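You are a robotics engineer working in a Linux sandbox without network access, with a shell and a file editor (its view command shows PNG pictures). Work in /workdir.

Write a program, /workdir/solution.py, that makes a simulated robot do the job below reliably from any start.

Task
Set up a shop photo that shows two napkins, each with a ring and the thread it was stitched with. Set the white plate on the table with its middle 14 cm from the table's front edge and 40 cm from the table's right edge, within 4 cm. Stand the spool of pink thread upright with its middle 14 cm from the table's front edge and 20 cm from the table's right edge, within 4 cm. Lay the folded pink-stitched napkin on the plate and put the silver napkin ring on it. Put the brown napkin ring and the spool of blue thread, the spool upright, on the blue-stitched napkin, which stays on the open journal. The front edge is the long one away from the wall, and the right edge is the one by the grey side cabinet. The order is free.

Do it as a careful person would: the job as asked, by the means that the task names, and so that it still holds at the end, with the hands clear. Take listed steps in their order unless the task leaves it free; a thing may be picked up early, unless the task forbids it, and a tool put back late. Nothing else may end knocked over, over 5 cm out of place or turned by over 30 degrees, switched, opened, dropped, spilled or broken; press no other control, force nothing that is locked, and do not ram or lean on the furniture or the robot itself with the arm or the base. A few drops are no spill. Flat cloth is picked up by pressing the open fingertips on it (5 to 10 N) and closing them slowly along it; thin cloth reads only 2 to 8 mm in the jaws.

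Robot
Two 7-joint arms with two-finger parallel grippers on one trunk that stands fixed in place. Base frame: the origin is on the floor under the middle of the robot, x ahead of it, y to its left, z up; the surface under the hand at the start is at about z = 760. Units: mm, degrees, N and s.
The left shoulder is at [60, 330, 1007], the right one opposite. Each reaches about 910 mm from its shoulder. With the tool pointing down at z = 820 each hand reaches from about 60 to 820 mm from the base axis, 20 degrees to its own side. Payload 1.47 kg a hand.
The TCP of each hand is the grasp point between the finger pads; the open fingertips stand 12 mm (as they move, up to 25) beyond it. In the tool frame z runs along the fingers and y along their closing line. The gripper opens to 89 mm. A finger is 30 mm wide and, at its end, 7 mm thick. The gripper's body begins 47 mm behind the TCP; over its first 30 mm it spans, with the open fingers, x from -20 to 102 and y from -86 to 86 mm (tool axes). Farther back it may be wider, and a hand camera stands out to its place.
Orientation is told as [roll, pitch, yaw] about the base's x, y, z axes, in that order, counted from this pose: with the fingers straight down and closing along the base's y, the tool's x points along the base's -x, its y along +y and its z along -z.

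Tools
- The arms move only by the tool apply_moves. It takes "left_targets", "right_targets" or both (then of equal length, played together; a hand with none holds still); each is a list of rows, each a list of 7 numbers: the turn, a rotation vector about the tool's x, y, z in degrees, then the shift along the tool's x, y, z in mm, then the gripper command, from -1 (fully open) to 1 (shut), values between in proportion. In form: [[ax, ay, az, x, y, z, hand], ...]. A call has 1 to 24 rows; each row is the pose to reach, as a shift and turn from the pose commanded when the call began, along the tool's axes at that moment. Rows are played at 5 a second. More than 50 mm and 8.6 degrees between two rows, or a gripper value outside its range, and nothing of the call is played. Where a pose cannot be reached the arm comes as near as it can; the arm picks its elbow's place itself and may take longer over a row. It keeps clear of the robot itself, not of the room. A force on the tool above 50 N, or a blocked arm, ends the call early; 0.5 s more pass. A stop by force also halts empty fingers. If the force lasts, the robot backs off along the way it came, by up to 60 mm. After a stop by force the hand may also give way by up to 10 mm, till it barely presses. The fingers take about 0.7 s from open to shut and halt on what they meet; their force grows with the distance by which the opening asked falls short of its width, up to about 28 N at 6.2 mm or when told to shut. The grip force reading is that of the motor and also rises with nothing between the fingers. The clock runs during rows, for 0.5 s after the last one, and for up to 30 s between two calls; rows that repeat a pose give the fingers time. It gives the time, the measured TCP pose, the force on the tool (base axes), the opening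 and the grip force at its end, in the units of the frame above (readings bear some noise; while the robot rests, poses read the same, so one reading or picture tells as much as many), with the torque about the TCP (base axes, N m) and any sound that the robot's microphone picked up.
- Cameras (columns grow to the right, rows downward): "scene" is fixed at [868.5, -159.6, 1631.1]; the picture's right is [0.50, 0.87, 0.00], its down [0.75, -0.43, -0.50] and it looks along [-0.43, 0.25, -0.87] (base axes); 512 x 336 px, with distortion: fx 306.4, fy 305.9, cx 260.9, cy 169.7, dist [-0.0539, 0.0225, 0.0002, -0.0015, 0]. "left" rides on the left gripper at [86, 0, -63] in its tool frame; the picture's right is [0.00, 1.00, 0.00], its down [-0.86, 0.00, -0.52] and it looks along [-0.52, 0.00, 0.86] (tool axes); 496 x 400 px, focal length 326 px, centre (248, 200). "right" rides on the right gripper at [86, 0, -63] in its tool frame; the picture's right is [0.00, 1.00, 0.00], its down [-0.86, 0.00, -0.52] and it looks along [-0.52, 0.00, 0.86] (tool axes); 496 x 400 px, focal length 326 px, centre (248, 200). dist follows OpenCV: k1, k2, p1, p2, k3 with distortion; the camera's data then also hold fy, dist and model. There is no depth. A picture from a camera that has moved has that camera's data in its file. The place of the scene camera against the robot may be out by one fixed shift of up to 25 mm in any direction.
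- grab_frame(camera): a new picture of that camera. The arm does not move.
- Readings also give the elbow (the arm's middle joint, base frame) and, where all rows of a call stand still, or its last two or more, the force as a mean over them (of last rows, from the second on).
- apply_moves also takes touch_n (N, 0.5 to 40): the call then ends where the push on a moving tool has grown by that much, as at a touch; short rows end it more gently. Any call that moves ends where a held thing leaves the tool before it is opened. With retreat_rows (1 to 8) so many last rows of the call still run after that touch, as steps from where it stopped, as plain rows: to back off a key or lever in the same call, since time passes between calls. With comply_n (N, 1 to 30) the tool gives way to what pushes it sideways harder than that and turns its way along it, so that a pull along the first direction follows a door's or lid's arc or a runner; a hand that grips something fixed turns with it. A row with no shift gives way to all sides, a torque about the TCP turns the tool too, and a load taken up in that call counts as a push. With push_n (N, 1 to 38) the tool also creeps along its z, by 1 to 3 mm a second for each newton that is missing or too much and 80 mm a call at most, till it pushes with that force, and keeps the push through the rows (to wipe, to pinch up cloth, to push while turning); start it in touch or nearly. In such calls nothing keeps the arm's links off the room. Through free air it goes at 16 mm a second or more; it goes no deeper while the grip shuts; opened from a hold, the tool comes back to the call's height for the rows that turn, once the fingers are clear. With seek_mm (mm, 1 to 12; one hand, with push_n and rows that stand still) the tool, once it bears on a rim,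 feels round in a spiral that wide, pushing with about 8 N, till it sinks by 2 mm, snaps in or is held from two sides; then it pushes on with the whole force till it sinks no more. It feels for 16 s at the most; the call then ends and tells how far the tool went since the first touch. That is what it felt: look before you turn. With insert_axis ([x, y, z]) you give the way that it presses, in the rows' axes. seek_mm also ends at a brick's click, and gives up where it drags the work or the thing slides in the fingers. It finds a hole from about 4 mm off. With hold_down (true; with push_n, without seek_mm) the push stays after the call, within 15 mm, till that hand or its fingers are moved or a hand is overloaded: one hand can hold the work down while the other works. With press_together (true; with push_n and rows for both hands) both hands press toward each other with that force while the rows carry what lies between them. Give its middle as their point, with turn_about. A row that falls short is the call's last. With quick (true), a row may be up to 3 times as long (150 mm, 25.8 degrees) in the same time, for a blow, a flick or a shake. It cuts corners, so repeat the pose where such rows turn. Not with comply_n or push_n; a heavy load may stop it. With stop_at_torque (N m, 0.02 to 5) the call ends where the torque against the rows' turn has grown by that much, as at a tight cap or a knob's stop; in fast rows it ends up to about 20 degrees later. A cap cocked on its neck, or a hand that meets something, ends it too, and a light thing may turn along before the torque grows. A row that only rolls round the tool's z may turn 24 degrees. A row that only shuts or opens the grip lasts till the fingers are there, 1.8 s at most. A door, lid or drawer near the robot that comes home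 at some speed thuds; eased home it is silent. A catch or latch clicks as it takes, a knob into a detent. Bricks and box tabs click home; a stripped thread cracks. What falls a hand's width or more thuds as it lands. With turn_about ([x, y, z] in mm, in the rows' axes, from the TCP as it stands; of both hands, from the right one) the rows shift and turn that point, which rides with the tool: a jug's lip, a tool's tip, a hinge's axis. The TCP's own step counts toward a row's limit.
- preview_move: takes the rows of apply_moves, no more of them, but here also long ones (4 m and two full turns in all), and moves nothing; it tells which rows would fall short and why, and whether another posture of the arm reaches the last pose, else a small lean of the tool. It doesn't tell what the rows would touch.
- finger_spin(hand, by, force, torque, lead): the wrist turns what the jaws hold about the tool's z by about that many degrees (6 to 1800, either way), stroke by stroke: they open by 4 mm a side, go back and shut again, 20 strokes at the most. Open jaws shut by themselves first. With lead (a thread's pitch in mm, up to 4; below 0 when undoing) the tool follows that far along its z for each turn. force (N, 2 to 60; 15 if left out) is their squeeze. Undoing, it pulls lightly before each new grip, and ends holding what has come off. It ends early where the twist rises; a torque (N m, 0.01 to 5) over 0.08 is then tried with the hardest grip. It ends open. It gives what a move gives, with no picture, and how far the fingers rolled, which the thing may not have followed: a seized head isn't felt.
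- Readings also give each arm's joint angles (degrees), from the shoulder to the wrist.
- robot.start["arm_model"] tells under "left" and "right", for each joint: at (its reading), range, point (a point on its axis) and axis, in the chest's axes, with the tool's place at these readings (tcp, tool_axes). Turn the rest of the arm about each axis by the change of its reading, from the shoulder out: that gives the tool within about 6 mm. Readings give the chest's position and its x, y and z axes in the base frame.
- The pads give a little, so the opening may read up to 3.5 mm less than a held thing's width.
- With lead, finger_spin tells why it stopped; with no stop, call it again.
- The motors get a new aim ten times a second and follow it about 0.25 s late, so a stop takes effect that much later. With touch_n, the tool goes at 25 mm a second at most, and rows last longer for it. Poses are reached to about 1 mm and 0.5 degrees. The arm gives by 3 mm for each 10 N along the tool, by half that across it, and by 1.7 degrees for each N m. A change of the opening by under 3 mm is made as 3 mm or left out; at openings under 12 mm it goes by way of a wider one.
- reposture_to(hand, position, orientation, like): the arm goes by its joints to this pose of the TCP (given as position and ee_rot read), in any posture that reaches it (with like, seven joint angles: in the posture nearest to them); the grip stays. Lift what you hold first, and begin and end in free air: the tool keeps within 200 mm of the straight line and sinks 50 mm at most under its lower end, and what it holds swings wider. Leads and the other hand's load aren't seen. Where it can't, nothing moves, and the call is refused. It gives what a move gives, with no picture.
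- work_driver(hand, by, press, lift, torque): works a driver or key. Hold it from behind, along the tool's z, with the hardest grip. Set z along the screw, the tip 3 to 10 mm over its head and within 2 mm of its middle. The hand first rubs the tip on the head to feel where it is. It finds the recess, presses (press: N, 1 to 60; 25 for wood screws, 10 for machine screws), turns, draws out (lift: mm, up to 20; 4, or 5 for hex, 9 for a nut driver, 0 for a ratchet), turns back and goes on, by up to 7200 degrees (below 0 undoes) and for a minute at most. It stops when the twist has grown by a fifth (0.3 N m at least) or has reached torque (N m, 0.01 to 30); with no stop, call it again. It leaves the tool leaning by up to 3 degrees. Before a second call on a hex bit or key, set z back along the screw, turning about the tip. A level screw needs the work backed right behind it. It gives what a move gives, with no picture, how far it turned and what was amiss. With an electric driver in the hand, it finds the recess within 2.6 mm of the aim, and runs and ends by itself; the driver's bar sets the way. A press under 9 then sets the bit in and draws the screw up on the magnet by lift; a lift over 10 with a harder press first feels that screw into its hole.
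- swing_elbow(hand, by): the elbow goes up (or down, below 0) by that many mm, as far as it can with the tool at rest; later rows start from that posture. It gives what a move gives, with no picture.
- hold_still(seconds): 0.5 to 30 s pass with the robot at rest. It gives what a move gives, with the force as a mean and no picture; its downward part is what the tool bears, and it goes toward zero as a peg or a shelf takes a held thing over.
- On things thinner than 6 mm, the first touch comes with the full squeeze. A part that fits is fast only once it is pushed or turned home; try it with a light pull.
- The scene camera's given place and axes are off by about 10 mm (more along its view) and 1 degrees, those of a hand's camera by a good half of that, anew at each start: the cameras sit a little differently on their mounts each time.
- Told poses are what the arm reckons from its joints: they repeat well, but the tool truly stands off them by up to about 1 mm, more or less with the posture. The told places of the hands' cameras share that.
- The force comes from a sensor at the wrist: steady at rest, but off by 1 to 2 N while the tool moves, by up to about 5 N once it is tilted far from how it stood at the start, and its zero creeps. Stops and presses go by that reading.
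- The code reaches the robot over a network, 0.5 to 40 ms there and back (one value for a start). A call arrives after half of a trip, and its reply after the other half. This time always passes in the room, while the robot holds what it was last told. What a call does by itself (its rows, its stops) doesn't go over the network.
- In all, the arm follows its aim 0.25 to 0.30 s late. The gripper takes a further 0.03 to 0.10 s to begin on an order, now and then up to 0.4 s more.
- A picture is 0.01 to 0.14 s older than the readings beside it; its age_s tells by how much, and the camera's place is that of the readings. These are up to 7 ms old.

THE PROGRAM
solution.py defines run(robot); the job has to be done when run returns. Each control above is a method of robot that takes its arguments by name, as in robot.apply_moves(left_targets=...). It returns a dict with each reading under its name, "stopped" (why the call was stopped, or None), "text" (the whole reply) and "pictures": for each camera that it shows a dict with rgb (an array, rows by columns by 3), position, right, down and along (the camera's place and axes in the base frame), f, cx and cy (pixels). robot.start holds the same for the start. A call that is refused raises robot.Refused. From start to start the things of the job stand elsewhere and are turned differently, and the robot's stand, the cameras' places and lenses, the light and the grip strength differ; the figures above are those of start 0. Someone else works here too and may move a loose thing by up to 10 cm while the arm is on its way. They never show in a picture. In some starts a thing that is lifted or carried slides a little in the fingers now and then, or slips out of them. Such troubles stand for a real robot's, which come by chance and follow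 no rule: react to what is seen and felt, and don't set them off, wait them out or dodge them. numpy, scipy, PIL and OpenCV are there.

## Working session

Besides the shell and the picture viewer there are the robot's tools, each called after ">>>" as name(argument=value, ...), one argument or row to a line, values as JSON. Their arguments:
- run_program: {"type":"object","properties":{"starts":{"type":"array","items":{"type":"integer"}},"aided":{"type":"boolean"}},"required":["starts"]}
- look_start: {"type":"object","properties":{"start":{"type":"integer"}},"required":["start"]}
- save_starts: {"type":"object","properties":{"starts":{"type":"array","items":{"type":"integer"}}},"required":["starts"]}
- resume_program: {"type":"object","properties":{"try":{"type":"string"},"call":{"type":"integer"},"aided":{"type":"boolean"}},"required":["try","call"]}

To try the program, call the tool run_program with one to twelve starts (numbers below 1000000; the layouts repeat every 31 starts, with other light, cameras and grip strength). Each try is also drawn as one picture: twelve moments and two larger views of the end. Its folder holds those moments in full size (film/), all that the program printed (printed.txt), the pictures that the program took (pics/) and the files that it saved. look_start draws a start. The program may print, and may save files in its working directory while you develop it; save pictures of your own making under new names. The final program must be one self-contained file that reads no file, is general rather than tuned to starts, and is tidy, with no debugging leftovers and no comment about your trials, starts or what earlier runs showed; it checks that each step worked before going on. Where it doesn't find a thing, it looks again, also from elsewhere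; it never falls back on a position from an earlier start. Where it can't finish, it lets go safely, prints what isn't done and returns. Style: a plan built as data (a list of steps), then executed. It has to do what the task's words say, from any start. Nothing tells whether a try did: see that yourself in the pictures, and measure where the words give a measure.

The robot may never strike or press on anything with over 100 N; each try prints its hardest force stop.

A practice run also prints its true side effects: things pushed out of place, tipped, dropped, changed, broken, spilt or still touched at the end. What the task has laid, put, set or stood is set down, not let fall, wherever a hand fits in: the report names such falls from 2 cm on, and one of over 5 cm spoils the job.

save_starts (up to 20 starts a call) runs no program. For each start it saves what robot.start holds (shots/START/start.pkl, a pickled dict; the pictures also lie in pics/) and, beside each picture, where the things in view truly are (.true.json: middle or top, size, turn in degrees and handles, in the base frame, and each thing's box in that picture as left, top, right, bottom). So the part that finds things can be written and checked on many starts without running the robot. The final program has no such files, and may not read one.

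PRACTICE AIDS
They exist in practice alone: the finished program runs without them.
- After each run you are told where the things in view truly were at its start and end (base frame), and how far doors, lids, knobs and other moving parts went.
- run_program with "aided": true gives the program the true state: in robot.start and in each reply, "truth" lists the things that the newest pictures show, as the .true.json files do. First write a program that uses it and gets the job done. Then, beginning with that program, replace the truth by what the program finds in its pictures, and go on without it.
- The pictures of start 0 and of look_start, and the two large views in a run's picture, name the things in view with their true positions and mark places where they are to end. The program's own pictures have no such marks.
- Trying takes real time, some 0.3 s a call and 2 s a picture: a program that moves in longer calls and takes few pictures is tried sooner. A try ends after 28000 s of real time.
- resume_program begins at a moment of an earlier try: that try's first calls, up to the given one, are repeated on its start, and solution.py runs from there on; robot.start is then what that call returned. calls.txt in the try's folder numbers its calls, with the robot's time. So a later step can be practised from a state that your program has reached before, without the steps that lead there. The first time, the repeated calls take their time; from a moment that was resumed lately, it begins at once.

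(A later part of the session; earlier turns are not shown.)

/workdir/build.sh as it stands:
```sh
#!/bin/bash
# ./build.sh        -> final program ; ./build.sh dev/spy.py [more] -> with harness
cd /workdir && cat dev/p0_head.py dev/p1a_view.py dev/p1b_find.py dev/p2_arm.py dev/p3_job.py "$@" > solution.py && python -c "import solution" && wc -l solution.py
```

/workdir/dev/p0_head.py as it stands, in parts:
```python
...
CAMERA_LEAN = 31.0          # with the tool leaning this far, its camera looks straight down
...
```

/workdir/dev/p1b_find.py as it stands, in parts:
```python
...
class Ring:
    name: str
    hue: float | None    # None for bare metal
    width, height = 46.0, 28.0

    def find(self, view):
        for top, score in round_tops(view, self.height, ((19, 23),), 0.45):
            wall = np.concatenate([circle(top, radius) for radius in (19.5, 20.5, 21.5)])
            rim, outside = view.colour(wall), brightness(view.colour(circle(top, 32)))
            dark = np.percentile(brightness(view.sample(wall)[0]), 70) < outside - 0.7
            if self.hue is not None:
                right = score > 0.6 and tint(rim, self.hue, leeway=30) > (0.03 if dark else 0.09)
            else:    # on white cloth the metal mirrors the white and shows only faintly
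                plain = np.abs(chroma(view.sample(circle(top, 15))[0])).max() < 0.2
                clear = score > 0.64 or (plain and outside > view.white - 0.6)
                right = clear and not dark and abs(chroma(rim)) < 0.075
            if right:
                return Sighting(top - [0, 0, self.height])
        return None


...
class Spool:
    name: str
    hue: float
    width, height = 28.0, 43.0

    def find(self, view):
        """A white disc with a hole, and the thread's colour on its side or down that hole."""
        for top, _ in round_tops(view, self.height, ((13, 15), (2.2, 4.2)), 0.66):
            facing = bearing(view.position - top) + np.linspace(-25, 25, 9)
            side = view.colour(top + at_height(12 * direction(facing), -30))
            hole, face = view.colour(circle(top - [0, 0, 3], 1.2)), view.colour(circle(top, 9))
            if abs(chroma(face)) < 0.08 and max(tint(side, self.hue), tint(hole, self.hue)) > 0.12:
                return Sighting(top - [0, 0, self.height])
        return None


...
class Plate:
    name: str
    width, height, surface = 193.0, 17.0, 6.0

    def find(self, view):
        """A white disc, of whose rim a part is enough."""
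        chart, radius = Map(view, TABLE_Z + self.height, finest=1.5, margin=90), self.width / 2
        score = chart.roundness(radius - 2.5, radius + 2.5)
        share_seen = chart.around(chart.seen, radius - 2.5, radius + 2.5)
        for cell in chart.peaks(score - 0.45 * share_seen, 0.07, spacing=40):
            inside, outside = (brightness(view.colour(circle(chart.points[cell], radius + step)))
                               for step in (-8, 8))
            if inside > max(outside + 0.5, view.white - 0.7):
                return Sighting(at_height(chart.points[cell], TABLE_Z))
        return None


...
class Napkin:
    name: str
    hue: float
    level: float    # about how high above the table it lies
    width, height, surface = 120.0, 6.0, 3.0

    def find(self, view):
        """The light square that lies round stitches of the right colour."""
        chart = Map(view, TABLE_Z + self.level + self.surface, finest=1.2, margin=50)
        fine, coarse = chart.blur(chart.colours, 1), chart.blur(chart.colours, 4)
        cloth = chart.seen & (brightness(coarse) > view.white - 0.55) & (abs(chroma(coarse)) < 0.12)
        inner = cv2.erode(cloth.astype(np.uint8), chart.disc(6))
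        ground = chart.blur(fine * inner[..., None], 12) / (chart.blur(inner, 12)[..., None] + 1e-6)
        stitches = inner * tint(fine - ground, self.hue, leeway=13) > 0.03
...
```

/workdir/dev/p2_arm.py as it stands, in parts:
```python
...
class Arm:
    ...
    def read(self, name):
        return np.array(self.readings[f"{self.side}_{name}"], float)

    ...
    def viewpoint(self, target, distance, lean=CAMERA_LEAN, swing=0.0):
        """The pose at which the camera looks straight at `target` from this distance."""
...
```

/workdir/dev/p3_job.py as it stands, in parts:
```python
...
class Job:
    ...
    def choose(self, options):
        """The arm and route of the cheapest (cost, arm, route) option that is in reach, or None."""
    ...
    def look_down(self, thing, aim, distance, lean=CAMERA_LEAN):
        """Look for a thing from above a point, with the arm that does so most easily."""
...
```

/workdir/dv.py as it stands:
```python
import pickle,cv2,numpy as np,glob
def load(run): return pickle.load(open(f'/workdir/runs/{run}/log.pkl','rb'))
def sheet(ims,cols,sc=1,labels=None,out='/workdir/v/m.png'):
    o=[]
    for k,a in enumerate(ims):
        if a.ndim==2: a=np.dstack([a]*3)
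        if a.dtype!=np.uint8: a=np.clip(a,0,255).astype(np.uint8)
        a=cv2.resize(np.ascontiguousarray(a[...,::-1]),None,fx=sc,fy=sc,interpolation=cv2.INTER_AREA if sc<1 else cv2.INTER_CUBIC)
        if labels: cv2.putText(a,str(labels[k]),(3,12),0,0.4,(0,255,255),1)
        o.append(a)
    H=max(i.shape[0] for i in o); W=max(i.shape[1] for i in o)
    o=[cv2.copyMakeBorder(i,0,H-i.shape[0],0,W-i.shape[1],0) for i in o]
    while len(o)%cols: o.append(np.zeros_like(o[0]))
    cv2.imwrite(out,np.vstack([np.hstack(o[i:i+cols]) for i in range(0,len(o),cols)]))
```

```bash
cd /workdir && cat dev/p3_job.py; cat dev/spy.py
```

```text
# ---------------------------------------------------------------- where things belong

@dataclass(frozen=True)
class OnTable:
    from_front: float
    from_right: float
    host, tolerance = None, 18.0

    def spot(self, job):
        return at_height(job.table.point(self.from_front, self.from_right), TABLE_Z)

    def __str__(self):
        return f"{self.from_front} mm from the front edge and {self.from_right} mm from the right one"


@dataclass(frozen=True)
class On:
    host: Plate | Napkin
    aside: float = 0.0    # from a napkin's middle, to the left of its stitched corner
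    tolerance: float = 25.0

    def spot(self, job):
        host = job.known[self.host]
        return host.foot + at_height(self.aside * direction(host.heading + 90), self.host.surface)

    def __str__(self):
        return f"on {self.host.name}"


@dataclass(frozen=True)
class Step:
    skill: Callable
    thing: Ring | Spool | Plate | Napkin
    place: OnTable | On

    def __str__(self):
        return f"{self.thing.name} {self.place}"


# ---------------------------------------------------------------- the work

class Job:
    """Both arms, what they have seen, and the skills that the steps of a plan call on."""

    SURVEY = {    # first looks: x and y aimed at, the camera's distance, the tool's lean and swing
        "left": [(400, 400, 430, 25, 0), (700, 30, 380, 35, 0), (560, -30, 280, 25, 45),
                 (580, -60, 260, 5, 0), (620, -70, 280, 25, -40), (620, -100, 240, 48, 0)],
        "right": [(640, -60, 380, 31, 0), (560, -100, 260, 25, 50), (600, -40, 260, 5, 0),
                  (660, -100, 280, 25, -50), (620, -30, 230, 48, 0), (360, -110, 430, 22, -20)],
    }

    def __init__(self, robot, things):
        self.robot, self.things = robot, things
        self.arms = [Arm(robot, "left"), Arm(robot, "right")]
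        self.at_work = None    # the arm that is over the table
        self.table = None
        self.known = {}        # the latest sighting of each thing
        self.failed = []       # (thing, tool axes) of approaches that met something

    def use(self, arm):
        for other in self.arms:
            if other is not arm:
                other.park()
        self.at_work = arm

    def choose(self, options):
        """The arm and route of the cheapest (cost, arm, route) option that is in reach, or None."""
        options = [option for option in options if all(option[1].reaches(*p) for p in option[2])]
        for _, arm, route in sorted(options, key=lambda option: option[0])[:12]:
            self.use(arm)
            if arm.can_follow(route):
                return arm, route
        return None

    # ---- looking

    def survey(self):
        """Look the table over, to learn how the cameras sit, where the edges run and what is where."""
        views = {arm: [] for arm in self.arms}
        for arm in self.arms:
            arm.unfold()
        for shift in ([0, 0, TABLE_Z], [60, -80, TABLE_Z], [-60, 80, TABLE_Z]):
            for arm in self.arms:
                for x, y, *stance in self.SURVEY[arm.side]:
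                    pose = arm.viewpoint(np.add([x, y, 0], shift), *stance)
                    if self.choose([(0, arm, [pose])]):
                        arm.travel(*pose)
                        views[arm].append(arm.picture())
            agreeing = [arm.camera.calibrate(views[arm]) for arm in self.arms]
            self.table = Table.find(sum(views.values(), []))
            if self.table and min(agreeing) > 100:
                break
        if not self.table:
            raise Setback("the table's edges were not found")
        for view in sum(views.values(), []):
            self.note(view, self.things)

    def note(self, view, things):
        """Note those of the things that the view shows at a new place."""
        for thing in things:
            seen, before = self.find(thing, view), self.known.get(thing)
            if seen and not (before and norm(seen.xy - before.xy) < 20):
                self.known[thing] = seen

    def find(self, thing, view):
        seen = thing.find(view)
        return seen if seen and min(self.table.distances(seen.xy)) > 0 else None

    def look(self, arm, thing):
        """Look for a thing from where the hand is."""
        view = arm.picture()
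        self.note(view, [other for other in self.things if other != thing])
        seen = self.find(thing, view)
        if seen:
            self.known[thing] = seen
        return seen

    def look_down(self, thing, aim, distance, lean=CAMERA_LEAN):
        """Look for a thing from above a point, with the arm that does so most easily."""
        target = aim + [0, 0, thing.height]
        choice = self.choose([(abs(other - lean) + 12 * (arm is not self.at_work), arm,
                               [arm.viewpoint(target, distance, other)])
                              for arm in self.arms for other in (0, 12, 22, CAMERA_LEAN, 40, 50, 60)])
        if not choice:
            return None
        arm, (pose,) = choice
        arm.travel(*pose, FULL_OPENING)
        return self.look(arm, thing)

    def locate(self, thing):
        """Sight a thing afresh from close above: where it was last, round there, or anywhere."""
        close, looks = 190 + 0.7 * thing.width, []
        if thing in self.known:
            last = self.known[thing].foot
            looks += [(last, close), (last, 350), (last, close, 12), (last, close, 50)]
            looks += [(last + at_height(110 * direction(angle), 0), 280) for angle in (0, 90, 180, 270)]
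        looks += [(at_height(self.table.point(from_front, from_right), TABLE_Z), 330)
                  for from_right in (100, 320, 540, 760) for from_front in (110, 330, 550)]
        for count, look in enumerate(looks):
            seen = self.look_down(thing, *look)
            if seen and (count > 0 or norm(seen.xy - look[0][:2]) > 40):
                seen = self.look_down(thing, seen.foot, close) or seen
            if seen:
                return seen
        self.known.pop(thing, None)
        raise Lost(f"{thing.name} was not found")

    def confirm(self, arm, thing, leeway):
        """Check, with the hand about to take hold, that a thing is where it was and at rest."""
        for allowed in (leeway, 4):
            before, seen = self.known[thing], self.look(arm, thing)
            if not seen:
                self.failed.append((thing, arm.axes))
            if not seen or norm(seen.xy - before.xy) > allowed:
                raise Setback(f"{thing.name} is not seen where it was")
        return seen

    # ---- rings and spools

    def others(self, thing, kinds=(Ring, Spool)):
        return [(other, seen) for other, seen in self.known.items()
                if other != thing and isinstance(other, kinds)]

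    def hold(self, arm, thing, foot, lean):
        """(Cost, [pose above, pose]) of the best way to hold a thing that stands at `foot`."""
        cos, sin = direction(lean)
        grip = foot + [0, 0, thing.height / 4 + 9 * cos + 15 * sin]
        options = [(np.inf, [])]
        for swing in (0, 15, -15, 30, -30, 45, -45, 60, -60, 80, -80):
            heading = arm.outward(foot) + swing
            axes, (ahead, across) = attitude(heading, lean), direction([heading, heading + 90])
            position = grip - (fingertip_length(thing.width) - 9) * axes[:, 2]
            route = [(position - HOVER / cos * axes[:, 2], axes), (position, axes)]
            cost = abs(swing) / 2 + 60 * sum(
                failed == thing and norm(tried - axes) < 0.6 for failed, tried in self.failed)
            for (other, seen), side in product(self.others(thing, (Ring, Spool, Plate)), (1, -1)):
                if norm(seen.xy - foot[:2]) > other.width / 2:
                    finger = foot[:2] + side * (thing.width / 2 + JAW_PLAY + 4) * across
                    room = distance_to_segment(
                        seen.xy, finger + 14 * ahead, finger - (12 + 35 * sin / cos) * ahead)
                    cost += 8 * max(0, other.width / 2 + 13 - room)
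            if all(arm.reaches(*pose) for pose in route):
                options.append((cost, route))
        return min(options, key=lambda option: option[0])

    def plan_carry(self, thing, spot):
        """An arm and its poses at both ends; the farther the thing is, the more the tool leans."""
        foot, options = self.known[thing].foot, []
        for arm, lean in product(self.arms, (0, 10, 20, 28, 36, 44, 52)):
            (cost_1, take), (cost_2, put) = (self.hold(arm, thing, end, lean) for end in (foot, spot))
            best_lean = np.interp(self.table.distances(foot)[0], [400, 560], [28, 44])
            reach = max(norm((end - arm.shoulder)[:2]) for end in (foot, spot))
            if take and put:
                options.append((cost_1 + cost_2 + abs(lean - best_lean) + reach / 20, arm, take + put))
        return self.choose(options)

    def free_place(self, thing, near, is_needed=lambda xy: False):
        """A place on the bare front strip of the table with room for the fingers all round."""
        places = []
        for place in (OnTable(*at) for at in product(range(60, 230, 20), range(60, 800, 20))):
            xy = place.spot(self)[:2]
            if not is_needed(xy) and all(norm(xy - seen.xy) > 0.7 * other.width + 55
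                                         for other, seen in self.others(thing, object)):
                places.append((norm(xy - near), place))
        if not places:
            raise Setback(f"there is no free place for {thing.name}")
        return min(places, key=lambda option: option[0])[1]

    def make_room(self, thing, is_needed):
        """Set aside the rings and spools that stand where room is needed; tell if there were any."""
        in_the_way = [other for other, seen in self.others(thing) if is_needed(seen.xy)]
        for other in in_the_way:
            seen = self.locate(other)
            if is_needed(seen.xy):
                self.stand(other, self.free_place(other, seen.xy, is_needed))
        return bool(in_the_way)

    def stand(self, thing, place):
        """Pick up a ring or a spool and stand it at its place."""
        spot = place.spot(self)
        for other, seen in self.others(thing, Plate):
            if not place.host and norm(seen.xy - spot[:2]) < (other.width + thing.width) / 2 + 10:
                raise Setback(f"{other.name} is in the way")
        self.make_room(thing, lambda xy: norm(xy - spot[:2]) < thing.width / 2 + 28)
        choice = self.plan_carry(thing, spot)
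        if not choice:    # no arm reaches both ends: hand it over by way of the table
            place = self.free_place(thing, near=[self.table.point(220, 0)[0], 0])
            spot = place.spot(self)
            choice = self.plan_carry(thing, spot)
        if not choice:
            raise Setback(f"{thing.name} is out of reach")
        arm, (above, (position, axes), above_spot, at_spot) = choice
        planned = self.known[thing]
        arm.travel(*above, thing.width + 2 * JAW_PLAY)
        shift = self.confirm(arm, thing, leeway=10).foot - planned.foot
        arm.go(above[0] + shift, axes)
        if arm.line(position + shift, axes, step=5, touch_n=3):
            self.failed.append((thing, axes))
            arm.go(above[0] + shift, axes, step=15)
            raise Setback(f"the fingers met something beside {thing.name}")
        arm.set_opening(thing.width - 4, rows=3)
        arm.set_opening(0)
        grip_height = position[2] - planned.foot[2]
        try:
            if abs(arm.width - thing.width) > 5:
                self.failed.append((thing, axes))
                raise Setback(f"the fingers missed {thing.name}")
            z = grip_height + self.carrying_height(thing, spot)
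            arm.go(arm.position + axes[:, 2] * (z - arm.position[2]) / axes[2, 2], axes, step=10)
            arm.go(at_height(at_spot[0], z), at_spot[1], step=14)
            spot = self.follow(arm, place, spot)
            arm.lower_until_borne(spot[2] + grip_height)
        except Setback:
            if arm.width > thing.width / 2:
                arm.lower_until_borne(TABLE_Z + 25 + grip_height)
            raise
        finally:
            self.known[thing] = Sighting(at_height(arm.position + 15 * arm.axes[:, 2], spot[2]))
            arm.opening = max(arm.width - 4, 0)
            arm.set_opening(arm.width + 14, rows=3)
            arm.go(arm.position - HOVER * arm.axes[:, 2], step=12)

    def carrying_height(self, thing, spot):
        """The lowest height for a carried thing's foot that clears what is on the way."""
        start = self.known[thing].foot
        tops = [seen.foot[2] + other.height for other, seen in self.others(thing)
                if distance_to_segment(seen.xy, start[:2], spot[:2]) < (thing.width + other.width) / 2 + 22]
        return max(TABLE_Z + CLUTTER_HEIGHT, start[2] + 5, spot[2] + 5, *tops) + 12

    def follow(self, arm, place, spot):
        """With the load held over its place, look at that again; go after it if it has moved."""
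        if place.host:
            self.note(arm.picture(), [place.host])
            shift = at_height(place.spot(self) - spot, 0)
            if norm(shift) > 10:
                if not arm.reaches(arm.position + shift, arm.axes):
                    raise Setback(f"{place.host.name} has moved out of reach")
                arm.go(arm.position + shift, step=14)
        return place.spot(self)

    # ---- the plate

    def slide(self, plate, place):
        """Push the plate to its place by its rim, cradled between the two fingers."""
        seen, spot, radius = self.known[plate], place.spot(self), plate.width / 2
        way = (spot - seen.foot) / norm(spot - seen.foot)
        rim = np.array([0, 0, plate.height + 11])
        start, end = seen.foot - (radius + 18) * way + rim, spot - (radius + 8.5) * way + rim

        def is_needed(xy):
            swept = distance_to_segment(xy, seen.xy + 15 * way[:2], spot[:2]) < radius + 33
            return norm(xy - seen.xy) > radius and (swept or norm(xy - start[:2]) < 72)

        if self.make_room(plate, is_needed):
            return
        above, options = start + [0, 0, HOVER + 20], []
        for arm, lean, turn in product(self.arms, (0, 10), (0, 180)):
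            heading = bearing(way) + turn
            swing = max(abs(wrap(heading - arm.outward(point))) for point in (start, end))
            route = [(point, attitude(heading, lean)) for point in (above, start, end)]
            options.append((swing + 3 * lean, arm, route))
        choice = self.choose(options)
        if not choice:
            raise Setback(f"{plate.name} is out of reach")
        arm, ((_, axes), _, _) = choice
        arm.travel(above, axes, 60)
        self.confirm(arm, plate, leeway=15)
        arm.go(start, axes, step=5, touch_n=3)
        arm.go(end, axes, step=5, touch_n=10)
        arm.go(end - 6 * way, axes)

    # ---- the napkin

    def lay(self, napkin, place):
        """Pinch the napkin up by its middle and spread it out again at its place."""
        seen, spot = self.known[napkin], place.spot(self)
        if self.make_room(napkin, lambda xy: distance_to_segment(xy, seen.xy, spot[:2]) < 105):
            return
        options = []
        for arm, turn in product(self.arms, (0, 180)):
            heading = seen.heading + turn
            route = [(point + [0, 0, z], attitude(heading, 0))
                     for point in (seen.foot, spot) for z in (NAPKIN_LIFT, 10)]
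            options.append((abs(wrap(heading - arm.outward(seen.foot))), arm, route))
        choice = self.choose(options)
        if not choice:
            raise Setback(f"{napkin.name} is out of reach")
        arm, ((above, axes), _, (above_spot, _), _) = choice
        arm.travel(above - [0, 0, 25], axes, FULL_OPENING)
        seen = self.confirm(arm, napkin, leeway=15)
        arm.go(seen.foot + [0, 0, 55], axes)
        try:
            if not arm.line(seen.foot, axes, step=4, touch_n=2):
                raise Setback(f"the fingers did not touch {napkin.name}")
            arm.set_opening(FULL_OPENING, rows=3, push_n=7)
            arm.set_opening(0, rows=18, push_n=7)
            arm.go(at_height(seen.foot, above[2]), axes, step=12)
            if not 1.5 < arm.width < 12:
                raise Setback(f"the fingers missed {napkin.name}")
            arm.go(above_spot, axes, step=14)
            spot = self.follow(arm, place, spot)
        finally:
            self.known[napkin] = Sighting(at_height(arm.position, seen.foot[2]))
            if 1.5 < arm.width < 40:
                arm.line(at_height(arm.position, TABLE_Z + 20), axes, step=5, touch_n=3)
                arm.set_opening(0, rows=3, push_n=5)
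                arm.set_opening(FULL_OPENING, rows=18, push_n=5)
            arm.rise()

    # ---- carrying out a plan

    def is_done(self, step):
        if step.place.host:
            self.locate(step.place.host)
        seen = self.locate(step.thing)
        return norm(seen.xy - step.place.spot(self)[:2]) < step.place.tolerance

    def see_to(self, step):
        """Work at a step until it is seen to be done; return (done, whether it took any work)."""
        for attempt in range(ATTEMPTS + 1):
            try:
                if self.is_done(step):
                    return True, attempt > 0
                if attempt < ATTEMPTS:
                    step.skill(self, step.thing, step.place)
            except (Setback, self.robot.Refused) as trouble:
                print(f"Setback with {step.thing.name}: {trouble}")
                self.withdraw()
                if isinstance(trouble, Lost):
                    break
        return False, True

    def withdraw(self):
        """Lift both hands clear, and bring an arm that is stuck back into its working posture."""
        for arm in self.arms:
            with suppress(Setback, self.robot.Refused):
                arm.rise()
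            if arm.stuck:
                with suppress(self.robot.Refused):
                    arm.unfold()

    def carry_out(self, plan):
        """Go through the plan until a whole round finds nothing to do; return the steps not done."""
        for _ in range(ROUNDS):
            undone, worked = [], False
            for step in plan:
                ready = all(earlier.thing != step.place.host for earlier in undone)
                done, took_work = self.see_to(step) if ready else (False, False)
                worked |= took_work
                if not done:
                    undone.append(step)
            if not worked:
                break
        return undone


# ---------------------------------------------------------------- the plan

PLATE = Plate("the white plate")
PINK_NAPKIN = Napkin("the pink-stitched napkin", PINK, level=3)
BLUE_NAPKIN = Napkin("the blue-stitched napkin", BLUE, level=23)
SILVER_RING, BROWN_RING = Ring("the silver ring", None), Ring("the brown ring", BROWN)
PINK_SPOOL, BLUE_SPOOL = Spool("the pink spool", PINK), Spool("the blue spool", BLUE)
THINGS = [PLATE, PINK_NAPKIN, BLUE_NAPKIN, SILVER_RING, BROWN_RING, PINK_SPOOL, BLUE_SPOOL]

PLAN = [
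    Step(Job.stand, BROWN_RING, On(BLUE_NAPKIN, aside=28, tolerance=17)),
    Step(Job.slide, PLATE, OnTable(from_front=140, from_right=400)),
    Step(Job.lay, PINK_NAPKIN, On(PLATE)),
    Step(Job.stand, SILVER_RING, On(PINK_NAPKIN)),
    Step(Job.stand, PINK_SPOOL, OnTable(from_front=140, from_right=200)),
    Step(Job.stand, BLUE_SPOOL, On(BLUE_NAPKIN, aside=-36, tolerance=17)),
]


def run(robot):
    job, undone = Job(robot, THINGS), PLAN
    try:
        job.survey()
        undone = job.carry_out(PLAN)
    except (Setback, robot.Refused) as trouble:
        print(f"Stopped: {trouble}")
    job.withdraw()
    for arm in job.arms:
        with suppress(Setback, robot.Refused):
            arm.park()
    for step in undone:
        print(f"Not done: {step}")
    if not undone:
        print("Everything is in its place.")


# ======== DEV HARNESS ========
import pickle, sys, traceback
class Spy:
    def __init__(s,robot):
        s.r=robot; s.start=robot.start; s.Refused=robot.Refused; s.log=[]; s.last=robot.start; s.f=open('log.txt','w'); s.known={}; s.see(robot.start.get('truth',[])); s.hook=None
    @property
    def tag(s):
        f=sys._getframe(); o=[]
        while f:
            if isinstance(f.f_locals.get('self'),Job) and f.f_code.co_name in('stand','slide','lay','locate','survey','confirm','follow','upend','withdraw'):
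                t=f.f_locals.get('thing'); o.append(f.f_code.co_name+('' if t is None else ':'+IDS[t]))
            f=f.f_back
        return ' '.join(o) or '-'
    def see(s,T):
        for name,ids in (('napkin ring',('brown','silver')),('thread spool',('pink','blue')),('white plate',('plate',)),('pink stitched napkin',('pnap',)),('blue stitched napkin',('bnap',))):
            L=[t for t in T if t['name']==name]
            if not L: continue
            if len(L)<len(ids):
                ids=[min(ids,key=lambda i:norm(np.subtract(s.known[i]['centre'],L[0]['centre']))*(0.1 if 'stand:'+i in s.tag or 'locate:'+i in s.tag else 1) if i in s.known else 150)]
            for i,t in zip(ids,L):
                if i in s.known and (norm(np.subtract(s.known[i]['centre'],t['centre']))>2 or abs(t.get('tilt',0)-s.known[i].get('tilt',0))>1): s.say('   TRUE',i,s.known[i]['centre'],'->',t['centre'],t.get('tilt'),t.get('top_z'),t.get('lies_open'))
                s.known[i]=t
    def say(s,*a): _print(*a,file=s.f,flush=True)
    def grab_frame(s,camera):
        r=s.r.grab_frame(camera=camera); s.say('pic',len(s.log),camera,s.tag); s.see(r.get('truth',[]))
        s.log.append(dict(cam=camera,tag=s.tag,pic=r['pictures'][camera],truth=r.get('truth',[]),known=dict(s.known),read={k:v for k,v in s.last.items() if k.startswith(camera)})); return r
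    def apply_moves(s,**k):
        r=s.last=s.r.apply_moves(**k); h='left' if 'left_targets' in k else 'right'
        s.say(r['clock'],s.tag,h,r[h+'_position'],'F',r[h+'_ft_force'],'w',r[h+'_gripper_width'],r[h+'_grip_force'],(r['stopped'] or '')[:80],[l for l in r['text'].split('\n') if 'sound' in l or 'heard' in l] or ''); return r
    def preview_move(s,**k):
        r=s.r.preview_move(**k)
        if 'every row is in reach' not in r['text']: s.say('PREVIEW',s.tag,r['text'][:200].replace('\n',' '))
        return r
    def reposture_to(s,**k):
        s.last=s.r.reposture_to(**k); s.say('reposture',k['hand']); return s.last
    def hold_still(s,**k):
        s.last=s.r.hold_still(**k); return s.last
IDS={PLATE:'plate',PINK_NAPKIN:'pnap',BLUE_NAPKIN:'bnap',SILVER_RING:'silver',BROWN_RING:'brown',PINK_SPOOL:'pink',BLUE_SPOOL:'blue'}
_run,_print,_find,_cal=run,print,Job.find,Camera.calibrate
def print(*a): _print(*a); SPY.say('PRINT',*a)
def find(self,thing,view):
    seen=_find(self,thing,view); k=SPY.known.get(IDS[thing])
    if seen is not None:
        err=norm(seen.xy-k['centre'][:2]) if k else 0
        if err>6 or sys._getframe(1).f_code.co_name=='look': SPY.say('   saw',IDS[thing],seen.foot.round(1),round(seen.heading),'lying' if getattr(seen,'lying',0) else '','err %.1f'%err,'WRONG' if err>15 else '')
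    elif sys._getframe(1).f_code.co_name=='look': SPY.say('   MISS',IDS[thing])
    return seen
def cal(self,views):
    n=_cal(self,views); SPY.say('CAL',len(views),n,self.mount_error.round(1)); return n
Job.find,Camera.calibrate=find,cal
def run(robot):
    global SPY
    SPY=Spy(robot)
    try: _run(SPY)
    except Exception: print('EXC',traceback.format_exc()[-700:])
    _print('clock',SPY.last['clock'],'pics',len(SPY.log))
    pickle.dump(SPY.log,open('log.pkl','wb'))
```

```bash
cd /workdir; cat fe.py | head -70; cat nap.py; cat show.py; ls runs
```

```text
"""evaluate all finders on logged pictures: python fe.py pattern [ids]"""
from ev import *
import ev
from multiprocessing import Pool
from collections import defaultdict
cv2.setNumThreads(1)
TH=dict(brown=Ring('b',BROWN),silver=Ring('s',None),pink=Spool('p',PINK),blue=Spool('b',BLUE),plate=Plate('p'),pnap=Napkin('p',PINK,3),bnap=Napkin('b',BLUE,23))
ids=sys.argv[2].split(',') if len(sys.argv)>2 else list(TH)
def job(r):
    out=[]
    for r,i,e,v in each(r,cond=lambda e:e['tag'].split()[0] not in ('down','shut','set','push')):
        for k in ids:
            ev.DBG=None; t=time.time(); s=TH[k].find(v); q=e['known'].get(k); c=np.array(q['centre']) if q else np.zeros(3)
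            top=c.copy(); top[2]=q['foot_top_z'][1] if q and 'foot_top_z' in q else c[2]
            vis=v.sample(circle(top,TH[k].width/2))[1].mean()
            out.append((k,r,i,e['tag'],vis,norm((top-v.position)[:2])/(v.position[2]-top[2]),None if s is None else norm(s.xy-c[:2]),s,ev.DBG,time.time()-t))
    return out
with Pool(2) as p: R=sum(p.map(job,runs(sys.argv[1])),[])
for k in ids:
    X=[x for x in R if x[0]==k and not (x[3].split()[0] in('lift','over') and x[3].split()[1]==k) and not (x[3].split()[0] in ('lift','over','follow') and k not in('bnap','pnap','plate')) and x[3]!=('follow lay' if k=='pnap' else '')]
    full=[x for x in X if x[4]>.95 and x[5]<.9]
    print('==',k,'full',len(full),'missed',sum(x[6] is None for x in full),'err',pc([x[6] for x in full if x[6] is not None]),'all err',pc([x[6] for x in X if x[6] is not None]),'t %.2f'%np.mean([x[9] for x in X]))
    for x in [x for x in full if x[6] is None][:8]: print('   miss',x[1:4],round(x[5],2))
    for x in sorted([x for x in X if x[6] is not None and x[6]>7],key=lambda x:-x[6])[:12]: print('   off',x[1:4],'vis %.2f obl %.2f err %.0f'%x[4:7],x[7].foot.round(),np.array(x[8]) if x[8] else '')
    if any(x[8] for x in full): print('   dbg',pc([x[8] for x in full if x[8]]), pc([x[7].heading%360 for x in full if x[7]]))
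import sys
from dv import *
for f in sorted(glob.glob(f'runs/{sys.argv[1]}/log.pkl')):
    L=pickle.load(open(f,'rb')); k=L[-1]['known']; n=k['pnap']; c=np.array(n['own_corners'])
    print(f.split('/')[1],'off',np.subtract(n['centre'],k['plate']['centre']),'spread',round(max(np.linalg.norm(a-b) for a in c for b in c)),'top',n['top_z'],n['lies_open'],'ring',k['silver']['foot_top_z'],k['silver']['tilt'])
import sys
from dv import *
a=[x.split(':') for x in sys.argv[3:]]
sheet([load(r)[int(i)]['pic']['rgb'] for r,i in a],int(sys.argv[1]),float(sys.argv[2]),[':'.join(x) for x in a])
003_start1
004_start0
005_start0
006_start1
007_start0
007_start1
007_start2
007_start3
008_start10
008_start11
008_start12
008_start13
008_start4
008_start5
008_start6
008_start7
008_start8
008_start9
009_start8
010_start4
010_start7
011_start4
011_start7
011_start9
012_start0
012_start5
```

View /workdir/start0/pics/000_scene.png

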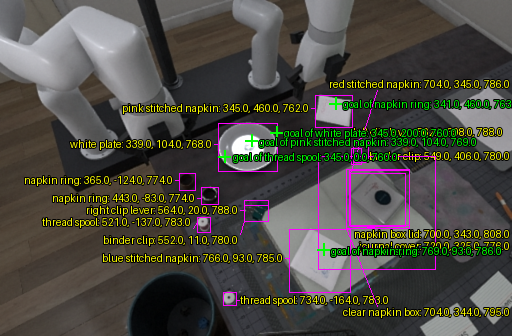

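```bash
cd /workdir && python - <<'E'
import re
p='dev/p3_job.py'; s=open(p).read()
s=s.replace('''    def look_down(self, thing, aim, distance, lean=CAMERA_LEAN):
        """Look for a thing from above a point, with the arm that does so most easily."""
        target = aim + [0, 0, thing.height]
        choice = self.choose([(abs(other - lean) + 12 * (arm is not self.at_work), arm,
                               [arm.viewpoint(target, distance, other)])
                              for arm in self.arms for other in (0, 12, 22, CAMERA_LEAN, 40, 50, 60)])
''','''    def look_down(self, thing, aim, distance, slant=0):
        """Look for a thing from above a point, with the arm that does so most easily."""
        target, slant = aim + [0, 0, thing.height], max(slant, thing.slant)
        choice = self.choose([(abs(abs(lean - CAMERA_LEAN) - slant) + 12 * (arm is not self.at_work),
                               arm, [arm.viewpoint(target, distance, lean)])
                              for arm in self.arms for lean in (0, 12, 22, CAMERA_LEAN, 40, 48, 60)])
''')
s=s.replace("[(last, close), (last, 350), (last, close, 12), (last, close, 50)]","[(last, close), (last, 350), (last, close, 28)]")
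open(p,'w').write(s)
p='dev/p1b_find.py'; s=open(p).read()
s=s.replace("    width, height = 46.0, 28.0\n","    width, height, slant = 46.0, 28.0, 0\n")
s=s.replace("    width, height = 28.0, 43.0\n","    width, height, slant = 28.0, 43.0, 17    # seen at a slant, since the top hides the thread\n")
s=s.replace("    width, height, surface = 193.0, 17.0, 6.0\n","    width, height, surface, slant = 193.0, 17.0, 6.0, 0\n")
s=s.replace("    width, height, surface = 120.0, 6.0, 3.0\n","    width, height, surface, slant = 120.0, 6.0, 3.0, 0\n")
open(p,'w').write(s)
E
./build.sh dev/spy.py; nproc
```

```text
1095 solution.py
2
```

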